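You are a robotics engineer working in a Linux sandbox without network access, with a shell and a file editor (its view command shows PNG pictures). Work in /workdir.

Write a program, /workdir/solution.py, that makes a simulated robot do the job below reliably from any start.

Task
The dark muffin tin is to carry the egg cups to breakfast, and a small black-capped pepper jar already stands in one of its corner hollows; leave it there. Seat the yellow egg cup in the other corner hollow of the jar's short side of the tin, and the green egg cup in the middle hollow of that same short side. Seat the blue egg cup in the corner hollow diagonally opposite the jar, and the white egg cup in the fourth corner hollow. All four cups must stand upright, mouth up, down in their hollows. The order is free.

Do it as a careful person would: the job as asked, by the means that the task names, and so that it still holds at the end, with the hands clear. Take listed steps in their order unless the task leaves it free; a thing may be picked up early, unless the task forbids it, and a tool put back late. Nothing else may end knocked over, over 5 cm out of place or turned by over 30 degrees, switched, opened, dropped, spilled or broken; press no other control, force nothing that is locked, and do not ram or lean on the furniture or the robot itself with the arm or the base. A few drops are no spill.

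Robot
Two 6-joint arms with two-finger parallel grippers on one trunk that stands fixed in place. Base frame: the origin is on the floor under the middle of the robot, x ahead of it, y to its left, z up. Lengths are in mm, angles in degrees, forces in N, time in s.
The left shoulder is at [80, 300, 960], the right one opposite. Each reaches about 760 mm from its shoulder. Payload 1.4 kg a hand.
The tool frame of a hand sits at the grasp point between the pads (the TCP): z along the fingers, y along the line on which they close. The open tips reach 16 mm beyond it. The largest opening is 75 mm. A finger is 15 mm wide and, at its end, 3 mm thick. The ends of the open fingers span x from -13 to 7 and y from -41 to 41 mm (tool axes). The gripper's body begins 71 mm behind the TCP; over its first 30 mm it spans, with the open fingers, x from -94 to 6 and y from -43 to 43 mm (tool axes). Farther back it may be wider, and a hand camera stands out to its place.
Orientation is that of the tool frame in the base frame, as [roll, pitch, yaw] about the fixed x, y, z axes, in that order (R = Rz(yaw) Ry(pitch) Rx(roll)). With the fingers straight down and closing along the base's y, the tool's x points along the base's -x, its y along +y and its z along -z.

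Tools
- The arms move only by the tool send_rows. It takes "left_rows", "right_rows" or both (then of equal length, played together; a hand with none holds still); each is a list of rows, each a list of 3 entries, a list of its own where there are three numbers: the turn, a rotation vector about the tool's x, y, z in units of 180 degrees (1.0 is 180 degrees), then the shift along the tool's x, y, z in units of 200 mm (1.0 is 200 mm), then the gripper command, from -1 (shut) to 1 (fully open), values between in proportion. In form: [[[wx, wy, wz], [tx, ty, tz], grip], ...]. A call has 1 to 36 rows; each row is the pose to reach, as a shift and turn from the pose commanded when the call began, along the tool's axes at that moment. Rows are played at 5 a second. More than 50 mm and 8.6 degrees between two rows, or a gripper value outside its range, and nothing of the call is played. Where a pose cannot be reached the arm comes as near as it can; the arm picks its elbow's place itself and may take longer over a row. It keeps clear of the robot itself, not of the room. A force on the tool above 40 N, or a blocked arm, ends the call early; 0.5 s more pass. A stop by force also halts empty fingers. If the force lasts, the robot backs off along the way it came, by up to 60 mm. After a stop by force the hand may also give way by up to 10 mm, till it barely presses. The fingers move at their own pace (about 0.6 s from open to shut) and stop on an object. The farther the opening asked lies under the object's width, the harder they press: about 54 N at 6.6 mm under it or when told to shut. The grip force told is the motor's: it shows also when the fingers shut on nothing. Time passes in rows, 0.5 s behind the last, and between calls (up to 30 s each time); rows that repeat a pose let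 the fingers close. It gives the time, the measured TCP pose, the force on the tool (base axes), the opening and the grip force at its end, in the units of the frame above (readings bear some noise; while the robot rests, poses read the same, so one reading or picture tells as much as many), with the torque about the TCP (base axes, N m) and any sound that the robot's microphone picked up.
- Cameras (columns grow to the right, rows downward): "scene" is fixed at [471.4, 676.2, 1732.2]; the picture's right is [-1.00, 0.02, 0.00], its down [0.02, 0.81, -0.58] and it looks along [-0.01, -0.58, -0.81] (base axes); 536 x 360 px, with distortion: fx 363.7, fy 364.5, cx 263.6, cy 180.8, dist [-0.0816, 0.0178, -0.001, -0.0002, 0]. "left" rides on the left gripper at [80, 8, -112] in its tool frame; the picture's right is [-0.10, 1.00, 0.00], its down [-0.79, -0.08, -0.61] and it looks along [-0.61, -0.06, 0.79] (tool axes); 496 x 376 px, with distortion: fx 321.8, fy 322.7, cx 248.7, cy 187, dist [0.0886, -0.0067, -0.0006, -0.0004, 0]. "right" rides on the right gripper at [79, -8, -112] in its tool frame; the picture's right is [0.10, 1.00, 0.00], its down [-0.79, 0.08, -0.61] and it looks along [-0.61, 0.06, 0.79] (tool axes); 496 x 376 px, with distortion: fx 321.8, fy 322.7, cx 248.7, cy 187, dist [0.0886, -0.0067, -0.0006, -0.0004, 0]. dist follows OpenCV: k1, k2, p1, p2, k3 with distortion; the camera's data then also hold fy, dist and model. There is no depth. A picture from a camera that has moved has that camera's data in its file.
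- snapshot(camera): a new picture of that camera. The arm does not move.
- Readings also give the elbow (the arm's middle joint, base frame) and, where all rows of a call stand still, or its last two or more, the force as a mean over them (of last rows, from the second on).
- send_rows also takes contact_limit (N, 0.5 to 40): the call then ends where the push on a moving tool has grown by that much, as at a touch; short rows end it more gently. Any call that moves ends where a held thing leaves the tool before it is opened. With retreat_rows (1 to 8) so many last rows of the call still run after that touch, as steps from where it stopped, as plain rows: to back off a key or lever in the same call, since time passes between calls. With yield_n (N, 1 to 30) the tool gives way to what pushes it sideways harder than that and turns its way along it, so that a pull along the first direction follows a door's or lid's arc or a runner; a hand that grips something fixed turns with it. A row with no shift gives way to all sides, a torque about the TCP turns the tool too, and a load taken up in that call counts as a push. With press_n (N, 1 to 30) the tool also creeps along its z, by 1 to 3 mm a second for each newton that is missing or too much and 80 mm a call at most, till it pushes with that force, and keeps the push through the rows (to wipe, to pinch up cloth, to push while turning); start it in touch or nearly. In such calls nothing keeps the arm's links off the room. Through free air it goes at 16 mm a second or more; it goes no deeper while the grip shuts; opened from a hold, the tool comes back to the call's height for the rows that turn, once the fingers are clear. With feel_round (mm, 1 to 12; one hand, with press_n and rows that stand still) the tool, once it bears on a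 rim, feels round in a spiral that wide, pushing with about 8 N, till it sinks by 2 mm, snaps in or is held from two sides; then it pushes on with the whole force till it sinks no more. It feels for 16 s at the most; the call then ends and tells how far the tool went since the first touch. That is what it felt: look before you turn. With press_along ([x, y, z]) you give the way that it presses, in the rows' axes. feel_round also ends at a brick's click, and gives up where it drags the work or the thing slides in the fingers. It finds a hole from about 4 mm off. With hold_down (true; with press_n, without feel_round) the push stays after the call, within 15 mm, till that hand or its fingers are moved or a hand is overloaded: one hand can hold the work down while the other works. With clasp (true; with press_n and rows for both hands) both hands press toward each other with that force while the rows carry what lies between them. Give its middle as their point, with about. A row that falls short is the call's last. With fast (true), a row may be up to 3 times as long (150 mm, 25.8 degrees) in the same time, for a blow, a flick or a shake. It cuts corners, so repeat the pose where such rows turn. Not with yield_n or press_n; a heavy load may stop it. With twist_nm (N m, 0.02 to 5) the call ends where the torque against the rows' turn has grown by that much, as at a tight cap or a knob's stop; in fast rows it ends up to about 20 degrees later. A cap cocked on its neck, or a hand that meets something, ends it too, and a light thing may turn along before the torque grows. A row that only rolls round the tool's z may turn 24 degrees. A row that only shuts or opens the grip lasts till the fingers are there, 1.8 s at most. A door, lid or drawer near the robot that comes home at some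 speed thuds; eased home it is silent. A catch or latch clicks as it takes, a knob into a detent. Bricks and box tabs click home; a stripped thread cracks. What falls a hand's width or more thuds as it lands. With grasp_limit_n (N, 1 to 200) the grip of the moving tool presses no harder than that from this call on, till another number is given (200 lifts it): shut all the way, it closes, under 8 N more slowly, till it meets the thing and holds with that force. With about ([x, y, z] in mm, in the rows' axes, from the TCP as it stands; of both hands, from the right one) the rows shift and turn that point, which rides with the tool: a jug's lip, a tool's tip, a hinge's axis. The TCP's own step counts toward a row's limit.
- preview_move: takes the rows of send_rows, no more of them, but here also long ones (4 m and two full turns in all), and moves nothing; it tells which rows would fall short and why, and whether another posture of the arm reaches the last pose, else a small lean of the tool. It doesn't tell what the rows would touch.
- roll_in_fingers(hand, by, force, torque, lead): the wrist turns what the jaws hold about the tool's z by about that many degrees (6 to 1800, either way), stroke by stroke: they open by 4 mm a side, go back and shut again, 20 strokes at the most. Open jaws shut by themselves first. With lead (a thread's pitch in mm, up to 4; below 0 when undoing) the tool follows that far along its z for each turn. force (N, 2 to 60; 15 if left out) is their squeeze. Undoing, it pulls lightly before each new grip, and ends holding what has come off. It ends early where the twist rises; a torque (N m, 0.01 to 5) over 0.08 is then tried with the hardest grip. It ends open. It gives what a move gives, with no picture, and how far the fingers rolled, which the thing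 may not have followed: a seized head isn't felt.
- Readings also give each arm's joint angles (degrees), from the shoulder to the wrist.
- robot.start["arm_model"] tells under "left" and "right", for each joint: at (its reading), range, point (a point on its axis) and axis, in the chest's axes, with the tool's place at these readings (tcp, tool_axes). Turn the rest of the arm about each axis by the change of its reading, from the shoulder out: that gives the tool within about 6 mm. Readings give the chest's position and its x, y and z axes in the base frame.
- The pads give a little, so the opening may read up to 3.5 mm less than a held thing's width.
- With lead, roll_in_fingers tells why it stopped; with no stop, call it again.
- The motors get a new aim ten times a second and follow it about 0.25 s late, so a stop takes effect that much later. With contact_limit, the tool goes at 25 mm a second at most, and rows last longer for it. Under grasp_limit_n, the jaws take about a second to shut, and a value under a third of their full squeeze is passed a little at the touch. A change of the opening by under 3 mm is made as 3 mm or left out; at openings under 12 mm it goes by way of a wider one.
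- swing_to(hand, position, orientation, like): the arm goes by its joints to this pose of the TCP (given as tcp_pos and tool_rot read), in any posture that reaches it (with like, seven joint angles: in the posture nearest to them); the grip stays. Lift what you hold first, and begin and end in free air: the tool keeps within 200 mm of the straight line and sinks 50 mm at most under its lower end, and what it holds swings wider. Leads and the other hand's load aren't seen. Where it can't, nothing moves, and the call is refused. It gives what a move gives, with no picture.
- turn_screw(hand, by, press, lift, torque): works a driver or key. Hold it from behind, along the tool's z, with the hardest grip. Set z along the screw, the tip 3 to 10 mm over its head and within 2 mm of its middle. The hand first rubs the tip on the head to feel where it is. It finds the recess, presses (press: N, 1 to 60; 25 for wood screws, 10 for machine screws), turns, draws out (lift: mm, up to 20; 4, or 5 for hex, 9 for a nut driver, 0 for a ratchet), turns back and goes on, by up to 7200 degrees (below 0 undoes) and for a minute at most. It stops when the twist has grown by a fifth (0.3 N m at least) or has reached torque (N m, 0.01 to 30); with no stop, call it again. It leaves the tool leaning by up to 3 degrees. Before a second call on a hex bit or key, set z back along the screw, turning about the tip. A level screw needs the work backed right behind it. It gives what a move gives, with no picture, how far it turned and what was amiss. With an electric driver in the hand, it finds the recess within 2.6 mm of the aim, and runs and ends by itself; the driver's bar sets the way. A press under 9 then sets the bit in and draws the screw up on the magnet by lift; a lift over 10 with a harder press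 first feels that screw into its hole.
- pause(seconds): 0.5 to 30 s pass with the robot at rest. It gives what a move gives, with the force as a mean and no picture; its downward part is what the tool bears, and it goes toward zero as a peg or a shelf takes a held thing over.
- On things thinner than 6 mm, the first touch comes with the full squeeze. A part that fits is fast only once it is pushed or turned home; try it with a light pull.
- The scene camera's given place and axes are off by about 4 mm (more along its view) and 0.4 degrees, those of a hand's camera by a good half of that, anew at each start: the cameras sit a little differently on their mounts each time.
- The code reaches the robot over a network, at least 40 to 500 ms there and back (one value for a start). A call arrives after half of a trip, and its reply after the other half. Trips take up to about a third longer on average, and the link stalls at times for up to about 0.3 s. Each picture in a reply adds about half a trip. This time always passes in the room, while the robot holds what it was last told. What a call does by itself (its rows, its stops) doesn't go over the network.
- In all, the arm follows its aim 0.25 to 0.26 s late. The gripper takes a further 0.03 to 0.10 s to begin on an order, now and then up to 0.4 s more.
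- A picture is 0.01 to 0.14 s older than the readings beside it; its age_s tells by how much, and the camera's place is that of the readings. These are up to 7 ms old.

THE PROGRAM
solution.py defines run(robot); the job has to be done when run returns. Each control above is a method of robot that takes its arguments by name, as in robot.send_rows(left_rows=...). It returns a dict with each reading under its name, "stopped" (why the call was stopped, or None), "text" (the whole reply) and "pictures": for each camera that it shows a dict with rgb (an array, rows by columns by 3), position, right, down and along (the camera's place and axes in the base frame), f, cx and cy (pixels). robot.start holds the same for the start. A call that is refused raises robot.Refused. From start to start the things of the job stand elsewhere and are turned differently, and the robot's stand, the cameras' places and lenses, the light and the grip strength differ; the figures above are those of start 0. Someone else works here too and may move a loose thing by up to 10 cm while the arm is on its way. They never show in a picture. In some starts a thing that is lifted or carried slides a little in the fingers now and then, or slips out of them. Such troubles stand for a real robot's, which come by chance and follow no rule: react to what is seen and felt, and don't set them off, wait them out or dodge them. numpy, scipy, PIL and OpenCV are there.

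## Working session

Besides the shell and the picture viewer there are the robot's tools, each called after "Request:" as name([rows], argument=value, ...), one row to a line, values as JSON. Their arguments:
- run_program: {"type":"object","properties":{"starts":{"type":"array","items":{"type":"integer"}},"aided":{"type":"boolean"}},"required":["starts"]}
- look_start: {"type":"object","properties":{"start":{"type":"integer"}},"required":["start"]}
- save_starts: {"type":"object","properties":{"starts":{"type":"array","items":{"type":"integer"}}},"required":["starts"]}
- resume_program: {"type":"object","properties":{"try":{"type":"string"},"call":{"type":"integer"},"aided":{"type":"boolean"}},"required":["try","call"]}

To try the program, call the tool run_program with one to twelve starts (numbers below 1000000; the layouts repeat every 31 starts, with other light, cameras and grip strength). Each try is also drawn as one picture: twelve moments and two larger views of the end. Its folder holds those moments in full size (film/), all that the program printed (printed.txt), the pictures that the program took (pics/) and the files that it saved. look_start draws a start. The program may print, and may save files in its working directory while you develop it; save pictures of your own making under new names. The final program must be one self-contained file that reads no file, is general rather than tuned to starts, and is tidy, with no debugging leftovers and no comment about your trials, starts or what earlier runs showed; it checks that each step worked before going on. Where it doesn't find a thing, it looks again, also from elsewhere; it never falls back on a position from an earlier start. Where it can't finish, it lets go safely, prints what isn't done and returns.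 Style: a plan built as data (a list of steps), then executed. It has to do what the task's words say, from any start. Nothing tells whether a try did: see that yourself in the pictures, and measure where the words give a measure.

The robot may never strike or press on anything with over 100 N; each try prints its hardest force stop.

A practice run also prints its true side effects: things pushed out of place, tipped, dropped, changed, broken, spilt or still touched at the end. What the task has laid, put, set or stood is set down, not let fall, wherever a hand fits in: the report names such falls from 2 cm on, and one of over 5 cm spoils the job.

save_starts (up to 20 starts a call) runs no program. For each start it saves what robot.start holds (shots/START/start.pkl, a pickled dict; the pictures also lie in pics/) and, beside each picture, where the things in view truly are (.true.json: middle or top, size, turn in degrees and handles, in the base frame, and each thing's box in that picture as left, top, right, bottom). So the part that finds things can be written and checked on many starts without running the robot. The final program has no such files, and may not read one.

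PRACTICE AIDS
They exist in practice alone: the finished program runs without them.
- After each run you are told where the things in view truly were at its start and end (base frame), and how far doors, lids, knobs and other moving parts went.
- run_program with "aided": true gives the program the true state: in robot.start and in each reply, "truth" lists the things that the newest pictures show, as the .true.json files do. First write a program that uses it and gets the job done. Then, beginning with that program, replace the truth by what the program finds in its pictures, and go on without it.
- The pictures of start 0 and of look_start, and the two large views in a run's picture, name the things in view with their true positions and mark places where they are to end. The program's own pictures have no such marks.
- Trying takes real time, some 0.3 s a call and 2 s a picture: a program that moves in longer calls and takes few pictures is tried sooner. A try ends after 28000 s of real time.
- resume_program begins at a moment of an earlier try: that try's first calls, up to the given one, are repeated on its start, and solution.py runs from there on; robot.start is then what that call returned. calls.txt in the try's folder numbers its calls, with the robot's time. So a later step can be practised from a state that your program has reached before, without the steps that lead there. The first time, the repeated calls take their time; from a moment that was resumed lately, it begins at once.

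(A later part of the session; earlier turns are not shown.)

Request:
run_program(starts=[4,20,27,9], aided=true)

```text
start 4: the program ran to its end; ended at 292 s after 153 calls; force stops 0; side effects: none; picture: runs/020_start4/film.png
truly, at the start (base frame, mm): egg cup middle [497.0, -308.0, 917.0], turned -19.0 degrees; muffin tin top [643.0, -190.0, 899.0], turned -90.0 degrees; egg cup middle [592.0, 154.0, 917.0], turned 48.0 degrees; muffin tin top [560.0, 50.0, 899.0], turned -90.0 degrees; egg cup middle [452.0, 165.0, 917.0], turned -45.0 degrees; muffin tin top [477.0, 50.0, 899.0], turned -90.0 degrees; egg cup middle [624.0, -290.0, 917.0], turned -36.0 degrees; muffin tin top [477.0, -190.0, 899.0], turned -90.0 degrees; top utensil drawer middle [595.0, -455.0, 796.0], slid to 0.0 (shut 0.0, open 410.0); muffin tin middle [560.0, -70.0, 911.0], turned -90.0 degrees; top cutlery drawer middle [595.0, 125.0, 796.0], slid to 0.0 (shut 0.0, open 410.0); kettle switch middle [703.0, -388.0, 933.0], turned to 0.0 degrees (shut 0.0, open 14.0); pepper jar middle [643.0, 50.0, 941.0], turned -90.0 degrees; middle utensil drawer middle [570.0, -455.0, 588.0], slid to 0.0 (shut 0.0, open 410.0); middle cutlery drawer middle [570.0, 125.0, 588.0], slid to 0.0 (shut 0.0, open 410.0)
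truly, at the end (base frame, mm): egg cup middle [643.0, -189.0, 921.0], turned -19.0 degrees; muffin tin top [643.0, -190.0, 899.0], turned -90.0 degrees; egg cup middle [560.0, 48.0, 921.0], turned 37.0 degrees; muffin tin top [560.0, 49.0, 899.0], turned -90.0 degrees; egg cup middle [476.0, 49.0, 921.0], turned -57.0 degrees; muffin tin top [476.0, 49.0, 899.0], turned -90.0 degrees; egg cup middle [478.0, -192.0, 921.0], turned -151.0 degrees; muffin tin top [477.0, -191.0, 899.0], turned -90.0 degrees; thermometer button middle [466.0, -532.0, 917.0], slid to -0.0 (shut 0.0, open 5.0); probe thermometer middle [502.0, -631.0, 904.0], turned -160.0 degrees; cooker front left knob middle [380.0, -820.0, 857.0], turned to 180.0 degrees (shut 180.0, open 0.0)
truly, parts that move: top utensil drawer slides from 0 (shut) to 410 (open) mm: 0 at the start, 0 to 0 on the way, 0 at the end; top cutlery drawer slides from 0 (shut) to 410 (open) mm: 0 at the start, 0 to 0 on the way, 0 at the end; kettle switch turns from 0 (shut) to 14 (open) degrees: 0 at the start, 0 to 0 on the way, 0 at the end; middle utensil drawer slides from 0 (shut) to 410 (open) mm: 0 at the start, 0 to 0 on the way, 0 at the end; middle cutlery drawer slides from 0 (shut) to 410 (open) mm: 0 at the start, 0 to 0 on the way, 0 at the end; compost bucket handle turns from 0 (shut) to 170 (open) degrees: -0 at the start, -0 to -0 on the way, -0 at the end; thermometer button slides from 0 (shut) to 5 (open) mm: -0 at the start, -0 to -0 on the way, -0 at the end; kettle lid turns from 0 (shut) to 82 (open) degrees: -0 at the start, -0 to -0 on the way, -0 at the end
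[10] seat the yellow cup: the yellow cup is not as it was
[25] seat the yellow cup: TEST drop yellow
[62] seat the green cup: TEST drop green
[101] seat the white cup: TEST drop white
[120] seat the blue cup: TEST drop blue
[153] All four cups are seated.

start 20: the program ran to its end; ended at 382 s after 196 calls; force stops 0; side effects: none; picture: runs/020_start20/film.png
truly, at the start (base frame, mm): egg cup middle [500.0, -220.0, 917.0], turned -90.0 degrees; muffin tin top [643.0, -90.0, 899.0], turned -90.0 degrees; egg cup middle [590.0, 289.0, 917.0], turned 71.0 degrees; muffin tin top [560.0, 150.0, 899.0], turned -90.0 degrees; egg cup middle [517.0, 272.0, 917.0], turned 140.0 degrees; muffin tin top [477.0, 150.0, 899.0], turned -90.0 degrees; egg cup middle [577.0, -219.0, 917.0], turned 20.0 degrees; probe thermometer middle [502.0, -531.0, 904.0], turned -160.0 degrees; top utensil drawer middle [595.0, -355.0, 796.0], slid to 0.0 (shut 0.0, open 410.0); top cutlery drawer middle [595.0, 225.0, 796.0], slid to 0.0 (shut 0.0, open 410.0); muffin tin middle [560.0, 30.0, 911.0], turned -90.0 degrees; pepper jar middle [643.0, 150.0, 941.0], turned -90.0 degrees; kettle switch middle [703.0, -288.0, 933.0], turned to 0.0 degrees (shut 0.0, open 14.0); middle utensil drawer middle [570.0, -355.0, 588.0], slid to 0.0 (shut 0.0, open 410.0); middle cutlery drawer middle [570.0, 225.0, 588.0], slid to 0.0 (shut 0.0, open 410.0)
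truly, at the end (base frame, mm): egg cup middle [648.0, -86.0, 921.0], turned -78.0 degrees; egg cup middle [558.0, 150.0, 921.0], turned 79.0 degrees; muffin tin top [559.0, 151.0, 899.0], turned -88.0 degrees; egg cup middle [475.0, 148.0, 921.0], turned -147.0 degrees; muffin tin top [475.0, 148.0, 899.0], turned -88.0 degrees; egg cup middle [483.0, -94.0, 921.0], turned -43.0 degrees; muffin tin top [483.0, -92.0, 899.0], turned -88.0 degrees; probe thermometer middle [502.0, -531.0, 904.0], turned -160.0 degrees; cooker front left knob middle [380.0, -720.0, 857.0], turned to 180.0 degrees (shut 180.0, open 0.0); cooker back left knob middle [380.0, -824.0, 857.0], turned to 180.0 degrees (shut 180.0, open 0.0)
truly, parts that move: top utensil drawer slides from 0 (shut) to 410 (open) mm: 0 at the start, 0 to 0 on the way, 0 at the end; top cutlery drawer slides from 0 (shut) to 410 (open) mm: 0 at the start, 0 to 0 on the way, 0 at the end; kettle switch turns from 0 (shut) to 14 (open) degrees: 0 at the start, 0 to 0 on the way, 0 at the end; middle utensil drawer slides from 0 (shut) to 410 (open) mm: 0 at the start, 0 to 0 on the way, 0 at the end; middle cutlery drawer slides from 0 (shut) to 410 (open) mm: 0 at the start, 0 to 0 on the way, 0 at the end; cooker front left knob turns from 180 (shut) to 0 (open) degrees: 180 at the start, 180 to 180 on the way, 180 at the end; cooker back left knob turns from 180 (shut) to 0 (open) degrees: 180 at the start, 180 to 180 on the way, 180 at the end; compost bucket handle turns from 0 (shut) to 170 (open) degrees: -0 at the start, -0 to -0 on the way, -0 at the end
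[21] seat the yellow cup: TEST drop yellow
[28] seat the yellow cup: the yellow cup is not as it was
[38] seat the yellow cup: the fingers missed the yellow cup
[39] seat the yellow cup: the left arm cannot reach that way
[39] seat the yellow cup: the left arm cannot reach that way
[39] get clear: the left arm cannot reach that way
[56] seat the green cup: TEST drop green
[70] seat the green cup: the left arm stopped in row 5 (left hand): the held thing left the tool; the commanded pose is now the measured one
[91] seat the white cup: TEST drop white
[99] seat the white cup: the right hand is held up
[139] seat the blue cup: TEST drop blue
[196] All four cups are seated.

start 27: the program ran to its end; ended at 400 s after 191 calls; force stops 0; side effects: none; picture: runs/020_start27/film.png
truly, at the start (base frame, mm): egg cup middle [443.0, -249.0, 917.0], turned 126.0 degrees; muffin tin top [643.0, -140.0, 899.0], turned -90.0 degrees; egg cup middle [607.0, 215.0, 917.0], turned 22.0 degrees; muffin tin top [560.0, 100.0, 899.0], turned -90.0 degrees; egg cup middle [527.0, 222.0, 917.0], turned -177.0 degrees; muffin tin top [477.0, 100.0, 899.0], turned -90.0 degrees; egg cup middle [652.0, -245.0, 917.0], turned 121.0 degrees; muffin tin top [477.0, -140.0, 899.0], turned -90.0 degrees; probe thermometer middle [502.0, -581.0, 904.0], turned -160.0 degrees; top utensil drawer middle [595.0, -405.0, 796.0], slid to 0.0 (shut 0.0, open 410.0); top cutlery drawer middle [595.0, 175.0, 796.0], slid to 0.0 (shut 0.0, open 410.0); muffin tin middle [560.0, -20.0, 911.0], turned -90.0 degrees; pepper jar middle [643.0, 100.0, 941.0], turned -90.0 degrees; kettle switch middle [703.0, -338.0, 933.0], turned to 0.0 degrees (shut 0.0, open 14.0);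 middle utensil drawer middle [570.0, -405.0, 588.0], slid to 0.0 (shut 0.0, open 410.0); middle cutlery drawer middle [570.0, 175.0, 588.0], slid to 0.0 (shut 0.0, open 410.0)
truly, at the end (base frame, mm): egg cup middle [641.0, -141.0, 921.0], turned 157.0 degrees; muffin tin top [643.0, -140.0, 899.0], turned -90.0 degrees; egg cup middle [559.0, 100.0, 921.0], turned 33.0 degrees; muffin tin top [560.0, 100.0, 899.0], turned -90.0 degrees; egg cup middle [477.0, 99.0, 921.0], turned -83.0 degrees; muffin tin top [477.0, 100.0, 899.0], turned -90.0 degrees; egg cup middle [475.0, -140.0, 921.0], turned 82.0 degrees; muffin tin top [476.0, -140.0, 899.0], turned -90.0 degrees; thermometer button middle [466.0, -482.0, 917.0], slid to -0.0 (shut 0.0, open 5.0); probe thermometer middle [502.0, -581.0, 904.0], turned -160.0 degrees; cooker front left knob middle [380.0, -770.0, 857.0], turned to 180.0 degrees (shut 180.0, open 0.0)
truly, parts that move: top utensil drawer slides from 0 (shut) to 410 (open) mm: 0 at the start, 0 to 0 on the way, 0 at the end; top cutlery drawer slides from 0 (shut) to 410 (open) mm: 0 at the start, 0 to 0 on the way, 0 at the end; kettle switch turns from 0 (shut) to 14 (open) degrees: 0 at the start, 0 to 0 on the way, 0 at the end; middle utensil drawer slides from 0 (shut) to 410 (open) mm: 0 at the start, 0 to 0 on the way, 0 at the end; middle cutlery drawer slides from 0 (shut) to 410 (open) mm: 0 at the start, 0 to 0 on the way, 0 at the end; thermometer button slides from 0 (shut) to 5 (open) mm: -0 at the start, -0 to -0 on the way, -0 at the end; cooker front left knob turns from 180 (shut) to 0 (open) degrees: 180 at the start, 180 to 180 on the way, 180 at the end; compost bucket handle turns from 0 (shut) to 170 (open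) degrees: -0 at the start, -0 to -0 on the way, -0 at the end
[21] seat the yellow cup: TEST drop yellow
[36] seat the yellow cup: the left hand is held up
[75] seat the green cup: TEST drop green
[125] seat the white cup: TEST drop white
[144] seat the blue cup: TEST drop blue
[151] seat the blue cup: the blue cup is not as it was
[191] All four cups are seated.

start 9: the program ran to its end; ended at 347 s after 170 calls; force stops 0; side effects: none; picture: runs/020_start9/film.png
truly, at the start (base frame, mm): egg cup middle [446.0, -241.0, 917.0], turned 85.0 degrees; muffin tin top [643.0, -140.0, 899.0], turned -90.0 degrees; egg cup middle [568.0, 218.0, 917.0], turned -62.0 degrees; muffin tin top [560.0, 100.0, 899.0], turned -90.0 degrees; egg cup middle [424.0, 199.0, 917.0], turned 90.0 degrees; muffin tin top [477.0, 100.0, 899.0], turned -90.0 degrees; egg cup middle [639.0, -263.0, 917.0], turned 165.0 degrees; muffin tin top [477.0, -140.0, 899.0], turned -90.0 degrees; probe thermometer middle [502.0, -581.0, 904.0], turned -160.0 degrees; top utensil drawer middle [595.0, -405.0, 796.0], slid to 0.0 (shut 0.0, open 410.0); top cutlery drawer middle [595.0, 175.0, 796.0], slid to 0.0 (shut 0.0, open 410.0); muffin tin middle [560.0, -20.0, 911.0], turned -90.0 degrees; pepper jar middle [643.0, 100.0, 941.0], turned -90.0 degrees; kettle switch middle [703.0, -338.0, 933.0], turned to 0.0 degrees (shut 0.0, open 14.0); middle utensil drawer middle [570.0, -405.0, 588.0], slid to 0.0 (shut 0.0, open 410.0); middle cutlery drawer middle [570.0, 175.0, 588.0], slid to 0.0 (shut 0.0, open 410.0)
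truly, at the end (base frame, mm): egg cup middle [646.0, -140.0, 921.0], turned 89.0 degrees; muffin tin top [643.0, -140.0, 899.0], turned -90.0 degrees; egg cup middle [560.0, 99.0, 921.0], turned -100.0 degrees; muffin tin top [560.0, 100.0, 899.0], turned -90.0 degrees; egg cup middle [476.0, 100.0, 921.0], turned 78.0 degrees; muffin tin top [477.0, 100.0, 899.0], turned -90.0 degrees; egg cup middle [475.0, -141.0, 921.0], turned -102.0 degrees; muffin tin top [477.0, -140.0, 899.0], turned -90.0 degrees; thermometer button middle [466.0, -482.0, 917.0], slid to -0.0 (shut 0.0, open 5.0); probe thermometer middle [502.0, -581.0, 904.0], turned -160.0 degrees; cooker front left knob middle [380.0, -770.0, 857.0], turned to 180.0 degrees (shut 180.0, open 0.0)
truly, parts that move: top utensil drawer slides from 0 (shut) to 410 (open) mm: 0 at the start, 0 to 0 on the way, 0 at the end; top cutlery drawer slides from 0 (shut) to 410 (open) mm: 0 at the start, 0 to 0 on the way, 0 at the end; kettle switch turns from 0 (shut) to 14 (open) degrees: 0 at the start, 0 to 0 on the way, 0 at the end; middle utensil drawer slides from 0 (shut) to 410 (open) mm: 0 at the start, 0 to 0 on the way, 0 at the end; middle cutlery drawer slides from 0 (shut) to 410 (open) mm: 0 at the start, 0 to 0 on the way, 0 at the end; cooker front left knob turns from 180 (shut) to 0 (open) degrees: 180 at the start, 180 to 180 on the way, 180 at the end; thermometer button slides from 0 (shut) to 5 (open) mm: -0 at the start, -0 to -0 on the way, -0 at the end; kettle lid turns from 0 (shut) to 82 (open) degrees: -0 at the start, -0 to -0 on the way, -0 at the end
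[21] seat the yellow cup: TEST drop yellow
[58] seat the green cup: TEST drop green
[79] seat the white cup: TEST drop white
[118] seat the blue cup: TEST drop blue
[132] seat the blue cup: the right arm cannot reach that way
[132] seat the blue cup: the right arm cannot reach that way
[132] seat the blue cup: the right arm cannot reach that way
[132] seat the blue cup: the right arm cannot reach that way
[132] get clear: the right arm cannot reach that way
[170] All four cups are seated.
```

```bash
cd /workdir && ls && wc -l src/*.py && cat build.sh
```

```text
build.sh
cache_white.pkl
col.py
common.txt
det.pkl
ds.py
ends.py
ev.py
fing.py
fing2.py
fit0.py
fit1.py
fit2.py
fit3.py
fit4.py
kin.py
lag.py
lay.py
lib.py
mkcache.py
mont.py
pic.py
pics
pics2.py
res004.pkl
runlog.py
runs
sheet.py
shots
shots004.pkl
solution.py
solution_v017.py
src
src_v017
start0
sub.py
t_327.py
t_327b.py
t_327c.py
t_corner.py
t_det.py
t_end.py
t_fall.py
t_fing.py
t_first.py
t_hand.py
t_hand2.py
t_hide.py
t_hold.py
t_lag.py
t_plan.py
t_reach.py
t_scene.py
t_search.py
t_show.py
t_w.py
view
vis.py
   59 src/dev_footer.py
  113 src/p0_head.py
  487 src/p1_see.py
   78 src/p2_world.py
  245 src/p3_arm.py
  188 src/p4_room.py
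  205 src/p5_plan.py
  311 src/p6_job.py
   17 src/x_cam.py
   15 src/x_drop.py
   17 src/x_drop2.py
   10 src/x_tin.py
 1745 total
#!/bin/bash
cd /workdir
cat src/p[0-9]_*.py > solution.py
[ "$1" = final ] || cat src/dev_footer.py >> solution.py
[ -n "$2" ] && cat "$2" >> solution.py
python3 -c "import ast;ast.parse(open('solution.py').read())" && wc -l solution.py
```

```bash
cd /workdir && cat src/p6_job.py
```

```text
# ---------------------------------------------------------------- moving about

FAST, SLOW, GENTLE = 150.0, 80.0, 35.0
GRIP_FORCE = 25.0
HOLDING_OPENINGS = (34.0, 49.0)


def travel(room, arm, goal):
    """Take an empty hand to a pose, up and round what stands in the way."""
    def ways_out(tool):
        inward = np.r_[unit(arm.reach.base - tool[:2, 3]), 0]
        return [[]] + [[shifted(tool, back * inward + [0, 0, up])] for back, up in ((0, 25), (60, 50), (130, 65))]

    routes = []
    for out, back in itertools.product(ways_out(arm.tool), ways_out(goal)):
        routes += [out + back + [goal], by_joints(arm, *(out or [arm.tool]), *(back or [goal])) + [goal]]
    arm.move(best_route(arm, routes, room.obstacles(), arm.spheres(arm.opening)), FAST)


def carry(room, arm, goal):
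    """Take a held cup to a pose, low and round what stands in the way."""
    middle, steps = between(arm.tool, goal, 0.5), range(-120, 121, 30)
    routes = [[goal]] + [[shifted(middle, [x, y, z]), goal] for x in steps for y in steps for z in (0, 15)]
    for rise in (0, 25, 55, 90):
        routes.append(by_joints(arm, *shifted(np.array([arm.tool, goal]), [0, 0, rise])) + [goal])
    load = np.c_[apply(arm.held, CUP_SPHERES[:, :3]), CUP_SPHERES[:, 3]]
    arm.move(best_route(arm, routes, room.obstacles(), np.vstack([arm.spheres(arm.opening), load])), SLOW)


def back_off(arm):
    tool = arm.tool
    ways = [backed(tool, distance) for distance in (STANDOFFS[0], 40.0, 25.0)]
    arm.move([ways[np.argmax(arm.reach.slack(arm.readings(ways)) > 0)]], SLOW)


def park(room, arm, swing=REST_SWING):
    rest = resting_pose(arm, swing)
    if not arm.load and norm(arm.tool[:3, 3] - rest[:3, 3]) > 30:
        travel(room, arm, rest)


def withdraw(room, swing=REST_SWING):
    for arm in room.arms:
        park(room, arm, swing)


def look_at(room, arm, place):
    """Bring one hand over a place, the other out of its way, and look."""
    for other in room.arms:
        if other is not arm:
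            park(room, other)
    travel(room, arm, viewpoint(arm, place))
    if arm.opening < WIDE_OPENING - 3:
        arm.set_opening(WIDE_OPENING)
    return room.look(arm)


# ---------------------------------------------------------------- handling a cup

def places_to_search(room, colour):
    if colour in room.cups:
        yield room.cups[colour][:3, 3]
    withdraw(room)
    if room.sight(colour, room.look_over()):
        yield room.cups[colour][:3, 3]
    yield from apply(room.tin, [[along, 0, 0] for along in (-380, -240, -80, 80, 240, 380)])


def locate(room, colour):
    """Find a cup with a hand's camera; gives that hand's arm."""
    for place in places_to_search(room, colour):
        arm = nearest_arm(room, place, room.seat(colour))
        for _ in range(2):
            view = look_at(room, arm, place)
            if not room.sight(colour, view):
                break
            if norm(room.cups[colour][:2, 3] - place[:2]) < 60:
                room.sight_neighbours(colour, view)
                return arm
            place = room.cups[colour][:3, 3]
        room.cups.pop(colour, None)
    raise Trouble(f"the {colour} cup is not found")


def approach(room, colour, grip):
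    """Bring open fingers round a cup, looking at it on the way."""
    arm = grip.arm
    if abs(arm.opening - grip.opening) > 3:
        arm.set_opening(grip.opening)
    for distance in STANDOFFS:
        expected = room.cups[colour]
        goal = backed(expected @ grip.tool, distance)
        if distance == STANDOFFS[0]:
            travel(room, arm, goal)
        else:
            arm.move([goal], SLOW)
        arm.settle(goal, 3.0 + distance / 10)
        if not room.sight(colour, room.look(arm)):
            raise Trouble(f"the {colour} cup is out of sight")
        if differ(expected, room.cups[colour], 12.0, 15.0):
            raise Trouble(f"the {colour} cup is not as it was")
    arm.settle(room.cups[colour] @ grip.tool, 2.5)


def is_holding(arm):
    return HOLDING_OPENINGS[0] < arm.opening < HOLDING_OPENINGS[1]


def measure_hold(room, arm):
    """Make sure that the hand still has its cup and see how it sits there; tells whether that has changed."""
    if not is_holding(arm):
        raise Trouble(f"the {arm.load} cup is not in the fingers")
    finder, best = room.finder(arm.load, room.look(arm)), None
    # Seen end on, a cup's outline says little of its lean: then only a flawless fit counts.
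    end_on = abs(unit(apply(inv(arm.held), arm.mount[:3, 3]))[2]) > 0.92
    least, enough = (0.95, 0.95) if end_on else (GOOD_SCORE, SURE_SCORE)
    for swing in (0, -15, 15, -30, 30):
        seen = finder.fit(arm.tool @ pose(axes=turn((0, swing, 0))) @ arm.held, (4, 4, 4), 8.0)
        if seen and seen.in_view > 0.3 and seen.score > (best.score + 0.05 if best else least):
            best = seen
        if best and best.score > enough:
            break
    before, arm.held = arm.held, inv(arm.tool) @ best.pose if best else arm.held
    return differ(before, arm.held, 8.0, 10.0)


def pick_up(room, colour, grip):
    arm = grip.arm
    approach(room, colour, grip)
    cup = room.cups.pop(colour)
    arm.load, arm.held = colour, inv(arm.tool) @ cup
    arm.set_opening(0.0, grasp_limit_n=GRIP_FORCE)
    if not is_holding(arm):
        raise Trouble(f"the fingers missed the {colour} cup")
    goal = lifted(arm, arm.tool, cup)
    arm.move([goal], SLOW)
    arm.settle(goal, 5.0)


def release(room, arm):
    room.cups[arm.load], arm.load = arm.tool @ arm.held, None
    arm.set_opening(NARROW_OPENING)
    back_off(arm)


def set_down(room, arm, may_seat=True):
    """Carry the held cup to its hollow, or else to a free place, lower it till it stands and let go."""
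    colour = arm.load
    measure_hold(room, arm)
    setting = Planner(room, colour).setting(arm, may_seat)

    def cup_goal():
        return resting(room.seat(colour), setting.cup[:3, :3]) if setting.in_hollow else setting.cup

    def tool_goal(height):
        return shifted(cup_goal(), [0, 0, height]) @ inv(arm.held)

    def check_hold():
        if measure_hold(room, arm):
            raise Trouble(f"the {colour} cup has slid in the fingers")

    carry(room, arm, lifted(arm, tool_goal(0.0), cup_goal()))
    check_hold()
    arm.settle(lifted(arm, tool_goal(0.0), cup_goal()), 4.0)
    arm.move([tool_goal(15.0)], GENTLE)
    arm.settle(tool_goal(15.0), 9.0)
    check_hold()
    arm.move([tool_goal(-1.0)], GENTLE)
    arm.settle(tool_goal(-1.0), 4.5, spare=9.0)
    release(room, arm)


# ---------------------------------------------------------------- the steps

def raise_hands(room):
    for arm in room.arms:
        fit = fit_mount(View(room.robot.start["pictures"][arm.side]), arm.given_mount)
        if fit and fit.support > 0.55:
            arm.mount = shifted(arm.given_mount, fit.values)
        rest = resting_pose(arm)
        arm.move([shifted(arm.tool, [0, 0, max(JAR_TOP - arm.tool[2, 3], 0.0)]), rest], FAST)
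        arm.settle(rest, 15.0)


def find_tin(room):
    """A view from above in which the tin is found; for a second look the arms swing farther aside."""
    for swing in (REST_SWING, REST_SWING + 30):
        withdraw(room, swing)
        overview = room.search_for_tin()
        if overview is not None:
            return overview
    raise Trouble("the tin is not seen from above")


def find_tin_and_jar(room):
    overview = find_tin(room)
    votes = jar_evidence(overview, room.tin)
    for corner in apply(room.tin, CORNERS[np.argsort(-votes)]):
        votes += jar_evidence(look_at(room, nearest_arm(room, corner), corner), room.tin)
        if votes.max() > max(1.2, np.sort(votes)[-2] + 1.0):
            room.jar_corner = CORNERS[votes.argmax()]
            for colour in SEATS:
                room.sight(colour, overview)
            return
    raise Trouble("the jar is not seen in any corner")


def seat_cup(room, colour):
    for _ in range(4):
        arm = next((arm for arm in room.arms if arm.load == colour), None)
        if arm is None:
            if colour in room.seated:
                return
            looker = locate(room, colour)
            if colour in room.seated:
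                return
            grip = Planner(room, colour).grip(room.cups[colour])
            arm = grip.arm
            if arm is not looker:
                room.sight(colour, look_at(room, arm, room.cups[colour][:3, 3]))
                grip = Planner(room, colour).grip(room.cups[colour])
                arm = grip.arm
            pick_up(room, colour, grip)
        set_down(room, arm)
        room.sight(colour, room.look(arm))
    if colour not in room.seated:
        raise Trouble(f"the {colour} cup does not stand in its hollow")


def put_aside(room):
    for arm in room.arms:
        if arm.load:
            set_down(room, arm, may_seat=False)


def let_go(room):
    """Lower a cup that could be put nowhere else onto what lies under it."""
    for arm in room.arms:
        if arm.load:
            cup = arm.tool @ arm.held
            surface = TIN_TOP if room.over_tin(cup[:3, 3]) else COUNTER
            arm.move([shifted(arm.tool, [0, 0, min(surface - apply(cup, CUP)[:, 2].min(), 0.0)])], GENTLE)
            release(room, arm)


def check_cups(room):
    for pair in (("white", "blue"), ("yellow", "green")):
        place = np.mean([room.seat(colour) for colour in pair], 0)
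        view = look_at(room, nearest_arm(room, place), place)
        for colour in pair:
            room.sight(colour, view)


def recover(room):
    """After trouble: note a lost cup, and get low hands up and out of the way."""
    for arm in room.arms:
        if arm.load and not is_holding(arm):
            room.cups[arm.load] = resting(np.r_[(arm.tool @ arm.held)[:2, 3], COUNTER])
            arm.load = None
            arm.set_opening(NARROW_OPENING)
        if arm.load:
            arm.move([lifted(arm, arm.tool, arm.tool @ arm.held)], SLOW)
        elif arm.tool[2, 3] < JAR_TOP - 12:
            back_off(arm)


@dataclass
class Step:
    words: str
    action: object
    arguments: tuple = ()
    tries: int = 3
    needed_by_all: bool = False


def build_plan():
    seating = [Step(f"seat the {colour} cup", seat_cup, (colour,), tries=5) for colour in SEATS]
    free_hands = [Step("put aside what is still held", put_aside), Step("let go", let_go)]
    one_round = [step for seat in seating for step in (seat, *free_hands)]
    return [Step("raise the hands", raise_hands, needed_by_all=True),
            Step("find the tin and the jar", find_tin_and_jar, needed_by_all=True),
            *one_round,
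            Step("check the tin", find_tin),
            Step("check the cups", check_cups),
            *one_round,
            Step("withdraw the hands", withdraw)]


def carry_out(room, step):
    for attempt in range(step.tries):
        try:
            if attempt:
                recover(room)
            step.action(room, *step.arguments)
            return True
        except (Trouble, np.linalg.LinAlgError) as trouble:
            print(f"{step.words}: {trouble}")
    return False


def run(robot):
    room = Room(robot)
    for step in build_plan():
        if not carry_out(room, step):
            carry_out(room, Step("get clear", recover, tries=1))
            if step.needed_by_all:
                break
    undone = [colour for colour in SEATS if colour not in room.seated]
    print("Not done, these cups are not seated: " + ", ".join(undone) if undone else "All four cups are seated.")
```

```bash
cd /workdir && cat src/p0_head.py src/p3_arm.py
```

```text
"""Seat four egg cups in a muffin tin, in hollows named by where the pepper jar stands.

Lengths are in mm, angles in degrees, poses are 4 x 4 matrices.  The rims of the tin's hollows
serve as a calibration pattern: each picture that shows them corrects the camera that took it.
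"""
import copy
import itertools
from dataclasses import dataclass
from functools import cache

import cv2
import numpy as np
from numpy.linalg import inv, norm
from scipy.ndimage import map_coordinates, maximum_filter, uniform_filter1d
from scipy.spatial.transform import Rotation

# ---------------------------------------------------------------- the things

COUNTER = 895.0
WORK_AREA = np.array([[300.0, -650.0], [860.0, 650.0]])

TIN_HALF = np.array([175.0, 132.5])
TIN_TOP = COUNTER + 33.0
TIN_FLOOR = COUNTER + 4.0
HOLLOW_RADIUS = 35.1
HOLLOW_FLOOR_RADIUS = 25.0
HOLLOWS = np.array([[u, v, 0.0] for u in (-120, -40, 40, 120) for v in (-83, 0, 83)])
CORNERS = HOLLOWS[[0, 2, 9, 11]]

JAR_RADIUS = 22.0
JAR_TOP = TIN_FLOOR + 85.0

CUP_HALF = 22.0
CUP_RADIUS = 22.5
FOOT_RADIUS = 20.0
BOWL_PROFILE = ((-10.7, 6.2), (-7.2, 9.9), (20.8, CUP_RADIUS), (CUP_HALF, 22.1))
FOOT_PROFILE = ((-CUP_HALF, FOOT_RADIUS), (-19.2, FOOT_RADIUS), (-10.7, 6.2))
HUES = {"yellow": (44.0, 11.0), "green": (145.0, 35.0), "blue": (216.0, 25.0)}

FULL_OPENING = 75.0


class Trouble(Exception):
    """A step did not work out."""


# ---------------------------------------------------------------- geometry

def pose(position=(0.0, 0.0, 0.0), axes=np.eye(3)):
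    result = np.eye(4)
    result[:3, :3], result[:3, 3] = axes, position
    return result


def turn(vector):
    """The rotation matrix of a rotation vector in degrees."""
    return cv2.Rodrigues(np.radians(np.asarray(vector, float)))[0]


def turn_vector(axes):
    return Rotation.from_matrix(axes).as_rotvec(degrees=True)


def nudge(six):
    return pose(six[:3], turn(six[3:]))


def apply(frame, points):
    return np.asarray(points, float) @ frame[:3, :3].T + frame[:3, 3]


def shifted(frames, shift):
    return pose(shift) @ frames


def unit(vectors):
    return vectors / np.maximum(norm(vectors, axis=-1, keepdims=True), 1e-9)


def ring(radius, z=0.0, count=48):
    angle = np.arange(count) * 2 * np.pi / count
    return np.stack([radius * np.cos(angle), radius * np.sin(angle), np.full(count, z)], 1)


def ramp(values, low, high):
    return np.clip((values - low) / (high - low), 0.0, 1.0)


def lean_of(cup):
    """The angle between a cup's axis and the vertical."""
    return float(np.degrees(np.arccos(np.clip(cup[2, 2], -1, 1))))


def cup_axes(axis):
    """Axes for a cup whose mouth points that way; one that is nearly on its side or head is taken to be so."""
    lean = np.degrees(np.arccos(np.clip(axis[2], -1, 1)))
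    if lean > 168:
        return turn((180, 0, 0))
    return turn(unit(np.cross([0, 0, 1], axis)) * (90.0 if abs(lean - 90) < 12 else lean))


def differ(cup, other, distance, angle):
    change = inv(cup) @ other
    return norm(change[:3, 3]) > distance or lean_of(change) > angle


def tin_frame(x, y, yaw):
    return pose((x, y, TIN_TOP), turn((0, 0, yaw)))


BOWL = np.vstack([ring(radius, z) for z, radius in BOWL_PROFILE])
FOOT = np.vstack([ring(radius, z) for z, radius in FOOT_PROFILE])
CUP = np.vstack([BOWL, FOOT])


# ---------------------------------------------------------------- the arms

def hand_axes(heading, pitch):
    """Fingers closing level, leaning by pitch from straight down toward the heading."""
    return turn((0, 0, heading)) @ turn((0, -pitch, 0)) @ np.diag([-1.0, 1.0, -1.0])


def between(first, last, share):
    swing = turn_vector(last[:3, :3] @ first[:3, :3].T)
    return pose(first[:3, 3] + share * (last[:3, 3] - first[:3, 3]), turn(share * swing) @ first[:3, :3])


def path_through(poses, step, angle_step):
    """Poses along straight legs, without the first, at most step and angle_step apart."""
    path = []
    for first, last in zip(poses, poses[1:]):
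        swing = turn_vector(last[:3, :3] @ first[:3, :3].T)
        shift = last[:3, 3] - first[:3, 3]
        count = int(np.ceil(max(norm(shift) / step, norm(swing) / angle_step, 1.0)))
        path += [pose(first[:3, 3] + shift * i / count, turn(swing * i / count) @ first[:3, :3])
                 for i in range(1, count + 1)]


class Reach:
    """Closed-form joint angles of an arm with a turning base, three parallel joints and a wrist."""

    MM_PER_DEGREE = 3.5

    def __init__(self, model, chest):
        points = np.array(model["point"]) + chest
        roll_axis = unit(np.array(model["axis"][6]))
        wrist = points[6] + roll_axis * ((points[5] - points[6]) @ roll_axis)
        axes = Rotation.from_matrix(np.array(model["tool_axes"]).T).as_matrix()
        tool = pose(np.array(model["tcp"]) + chest, axes)
        self.base = points[0, :2]
        self.shoulder = np.array([norm(points[1, :2] - self.base), points[1, 2]])
        self.links = norm([points[3] - points[1], points[4] - points[3], wrist - points[4]], axis=1)
        self.wrist = apply(inv(tool), wrist)
        ranges = np.array(model["range"])[[0, 1, 3, 4, 5, 6]]
        self.limits = ranges - ranges.mean(1, keepdims=True)
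        self.limits[1:4] = ranges[1:4] + (self.joints([tool])[0, 1:4] - np.array(model["at"])[[1, 3, 4]])[:, None]
        self.limits[2, 0] = -np.inf
        self.safe_limits = self.limits + [0.5, -0.5]
        self.safe_limits[2, 0] = 3.0

    def heading(self, place):
        return float(np.degrees(np.arctan2(place[1] - self.base[1], place[0] - self.base[0])))

    def _solve(self, tools):
        upper, fore, stub = self.links
        wrist = tools[:, :3, :3] @ self.wrist + tools[:, :3, 3]
        radial = np.c_[wrist[:, :2] - self.base, np.zeros(len(tools))]
        radius, radial = norm(radial, axis=1), unit(radial)
        lateral, along = np.cross([0, 0, 1], radial), tools[:, :3, 2]
        slope = np.arctan2((along * radial).sum(1), along[:, 2]) % (2 * np.pi)
        out = radius - stub * np.sin(slope) - self.shoulder[0]
        up = wrist[:, 2] - stub * np.cos(slope) - self.shoulder[1]
        span = np.hypot(out, up)
        elbow = np.arccos(np.clip((span ** 2 - upper ** 2 - fore ** 2) / (2 * upper * fore), -1, 1))
        shoulder = np.arctan2(out, up) - np.arctan2(fore * np.sin(elbow), upper + fore * np.cos(elbow))
        sway_axis = unit(np.cross(lateral, along))
        roll = np.arctan2((tools[:, :3, 1] * sway_axis).sum(1), (tools[:, :3, 0] * sway_axis).sum(1))
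        sway = np.arcsin(np.clip((along * lateral).sum(1), -1, 1))
        joints = [np.arctan2(radial[:, 1], radial[:, 0]), shoulder, elbow, slope - shoulder - elbow, sway, roll]
        return np.degrees(np.stack(joints, 1)), upper + fore - span

    def joints(self, tools):
        """For each tool pose: base, shoulder, elbow, and the wrist's bend, sway and roll."""
        return self._solve(np.asarray(tools))[0]

    def tool(self, joints):
        base, sway, roll = joints[[0, 4, 5]]
        slopes = np.cumsum(joints[1:4])
        out, up = self.shoulder + self.links @ np.c_[np.sin(np.radians(slopes)), np.cos(np.radians(slopes))]
        axes = turn((0, 0, base)) @ turn((0, slopes[-1], 0)) @ turn((-sway, 0, 0)) @ turn((0, 0, -roll))
        return pose(np.r_[self.base, up] + turn((0, 0, base))[:, 0] * out - axes @ self.wrist, axes)

    def rolls(self, tools):
        """Each tool pose in the frame that the tool would have if the wrist were not rolled."""
        frames = np.tile(np.eye(4), (len(tools), 1, 1))
        angles = np.outer(self.joints(tools)[:, 5], [0, 0, -1])
        frames[:, :3, :3] = Rotation.from_rotvec(angles, degrees=True).as_matrix()
        frames[:, :3, 3] = self.wrist - frames[:, :3, :3] @ self.wrist
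        return frames

    def slack(self, tools):
        """Roughly how many mm each tool pose lies within reach (below 0: out of reach)."""
        joints, spare = self._solve(np.asarray(tools))
        room = np.minimum(joints - self.limits[:, 0], self.limits[:, 1] - joints).min(1)
        return np.minimum(spare, room * self.MM_PER_DEGREE)


class Arm:
    """One arm.  Goals are true tool poses; the calibration turns them into readings to aim at.

    Each soft joint trails its aim by an angle that depends on the way it last moved.  That drag
    is learnt from the readings and added to the aims.
    """

    USUAL_DRAG = np.array([[-0.15, -0.55, -0.6, -0.6, -0.1, -0.1], [0.15, 0.7, 0.6, 0.45, 0.1, 0.1]])
    MOST_LAG = np.array([1.2, 2.0, 2.5, 3.5, 2.0, 2.0])
    FINGER = np.array([[5, 1.5, 13, 2], [-9, 1.5, 11, 2], [5, 3, 2, 2], [-15, 1.5, 2, 2], [4, 4, -12, 3],
                       [-24, 2, -12, 3], [0, 6, -24, 7], [-2, 10, -42, 11], [-34, 8, -38, 10],
                       [-5, 11, -62, 13], [-48, 11, -60, 13]], float)
    BODY = np.array([[x, y, -88, 18] for x in (-78, -44, -10) for y in (-30, 0, 30)]
                    + [[x, y, z, 9] for x in (-92, 0) for y in (-38, 38) for z in (-76, -100)]
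                    + [[-44, 0, -130, 42], [-44, 0, -175, 42], [-100, 0, -166, 38], [-44, 0, -240, 45]], float)
    CAMERA = np.array(list(itertools.product((-7, 7), (-7, 7), (-5, -19))), float)

    def __init__(self, robot, side, calibration):
        self.robot, self.side, self.calibration = robot, side, calibration
        self.reach = Reach(robot.start["arm_model"][side], np.array(robot.start["chest position"]))
        self._note(robot.start)
        self.aim = self.read
        self.drag = self.USUAL_DRAG.copy()
        self.grip = 1.0
        self.given_mount = inv(self.read) @ camera_pose(robot.start["pictures"][side])
        self.mount = self.given_mount
        self.load, self.held = None, None

    def _note(self, reply):
        axes = Rotation.from_euler("xyz", reply[self.side + "_tool_rot"], degrees=True).as_matrix()
        self.read = pose(reply[self.side + "_tcp_pos"], axes)
        self.opening = reply[self.side + "_gripper_width"]

    def _errors(self, readings):
        """The true tool poses in the frames of the read ones; the error arises before the wrist's roll."""
        rolls = self.reach.rolls(readings)
        return inv(rolls) @ self.calibration.error(self.side) @ rolls

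    def true_poses(self, readings):
        return np.asarray(readings) @ self._errors(readings)

    @property
    def tool(self):
        return self.true_poses([self.read])[0]

    def readings(self, tools):
        rough = np.asarray(tools) @ inv(self._errors(tools))
        return np.asarray(tools) @ inv(self._errors(rough))

    def spheres(self, opening):
        """Spheres (x, y, z, radius) in the tool frame that cover the hand and its camera."""
        finger = self.FINGER + [0, opening / 2, 0, 0]
        camera = apply(self.mount, self.CAMERA)
        stalk = np.linspace([10, 0, -125], camera.mean(0), 5)[:-1]
        return np.vstack([finger, finger * [1, -1, 1, 1], self.BODY, np.insert(np.vstack([camera, stalk]), 3, 6, 1)])

    def _play(self, aims, **options):
        for first in range(0, len(aims), 36):
            batch = aims[first:first + 36]
            rows = [[(turn_vector(step[:3, :3]) / 180).tolist(), (step[:3, 3] / 200).tolist(), self.grip]
                    for step in inv(self.aim) @ batch]
            try:
                reply = self.robot.send_rows(**{self.side + "_rows": rows}, **options)
            except self.robot.Refused as refusal:
                raise Trouble(f"the {self.side} arm refused a move: {refusal}") from refusal
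            self._note(reply)
            self.aim = self.read if reply["stopped"] else batch[-1]
            if reply["stopped"]:
                raise Trouble(f"the {self.side} arm {reply['stopped']}")

    def _aims(self, joints):
        """The aims that make the joints run through these angles, beginning with the present ones."""
        lag, aims = self.reach.joints([self.aim])[0] - joints[0], []
        for step, angles in zip(np.diff(joints, axis=0), joints[1:]):
            wanted = np.where(step > 0, self.drag[1], self.drag[0]) - lag
            lag = lag + np.clip(wanted, np.minimum(4 * step, -0.3 * step), np.maximum(4 * step, -0.3 * step))
            lag = np.clip(lag, -self.MOST_LAG, self.MOST_LAG)
            aims.append(self.reach.tool(np.clip(angles + lag, *self.reach.safe_limits.T)))
        return path_through([self.aim, *aims], 45.0, 8.0)

    def _learn_drag(self, joints):
        last_leg = joints[-1] - joints[max(-5, -len(joints))]
        aimed, reached = self.reach.joints([self.aim, self.read])
        for joint in np.flatnonzero((np.abs(last_leg) > 0.8) & (last_leg * (joints[-1] - joints[-2]) > 0)):
            way = int(last_leg[joint] > 0)
            surprise = np.clip(aimed[joint] - reached[joint] - self.drag[way, joint], -0.8, 0.8)
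            self.drag[[way, 1 - way], joint] += surprise * np.array([0.6, 0.3])

    def move(self, goals, speed):
        """Go straight through the goals, easing into the last."""
        path = [self.read, *path_through([self.read, *self.readings(goals)], speed / 5, 5.0)]
        path[-1:-1] = [between(path[-2], path[-1], share) for share in (0.6, 0.9)]
        slack = self.reach.slack(path)
        if slack.min() < min(0.0, slack[0] - 0.5):
            raise Trouble(f"the {self.side} arm cannot reach that way")
        joints = self.reach.joints(path)
        self._play(self._aims(joints))
        self._learn_drag(joints)

    def settle(self, goal, tolerance, spare=5.0):
        """Work the soft joints up to a goal nearby, but do not press on against something."""
        miss, before = norm(goal[:3, 3] - self.tool[:3, 3]), np.inf
        for _ in range(3):
            if miss < tolerance or miss > max(before - 2, tolerance + 5):
                break
            self.move([goal], 50.0)
            miss, before = norm(goal[:3, 3] - self.tool[:3, 3]), miss
        if miss > tolerance + spare:
            raise Trouble(f"the {self.side} hand is held up")

    def set_opening(self, opening, **options):
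        self.grip = float(np.clip(2 * opening / FULL_OPENING - 1, -1, 1))
        self._play(np.array([self.aim] * 2), **options)


CUP_SPHERES = np.vstack([np.c_[ring(radius, z, 10), np.full(10, 4.0)] for radius, z in ((16.5, -18), (19, 18))])


def centres(frames, spheres):
    return spheres[:, :3] @ np.swapaxes(frames[..., :3, :3], -1, -2) + frames[..., None, :3, 3]


class Obstacles:
    """The counter, the tin with its hollows, and an upright post round each other solid."""

    def __init__(self, tin, solids):
        self.into_tin = inv(tin)
        self.back = tin[0, 3] + np.abs(tin[0, :2]) @ TIN_HALF
        self.posts = []
        for points in solids:
            middle = (points[:, :2].min(0) + points[:, :2].max(0)) / 2
            self.posts.append((*middle, norm(points[:, :2] - middle, axis=1).max(), points[:, 2].max()))

    def gaps(self, frames, spheres):
        """For each frame and each sphere that it carries, the gap to the nearest obstacle."""
        points = centres(frames, spheres)
        local = apply(self.into_tin, points)
        outside = self._distance(np.abs(local[..., 0]) - TIN_HALF[0], np.abs(local[..., 1]) - TIN_HALF[1])
        off_axis = norm(local[..., None, :2] - HOLLOWS[:, :2], axis=-1).min(-1)
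        wall = np.interp(points[..., 2], (TIN_FLOOR, TIN_TOP), (HOLLOW_FLOOR_RADIUS, HOLLOW_RADIUS))
        gaps = np.minimum(self._distance(np.maximum(outside, wall - off_axis), local[..., 2]), points[..., 2] - COUNTER)
        for x, y, radius, top in self.posts:
            beside = norm(points[..., :2] - (x, y), axis=-1) - radius
            gaps = np.minimum(gaps, self._distance(beside, points[..., 2] - top))
        return gaps - spheres[:, 3]

    @staticmethod
    def _distance(first, second):
        """The signed distance from a solid that lies where both measures are below 0."""
        return np.hypot(np.maximum(first, 0), np.maximum(second, 0)) + np.minimum(np.maximum(first, second), 0)
```

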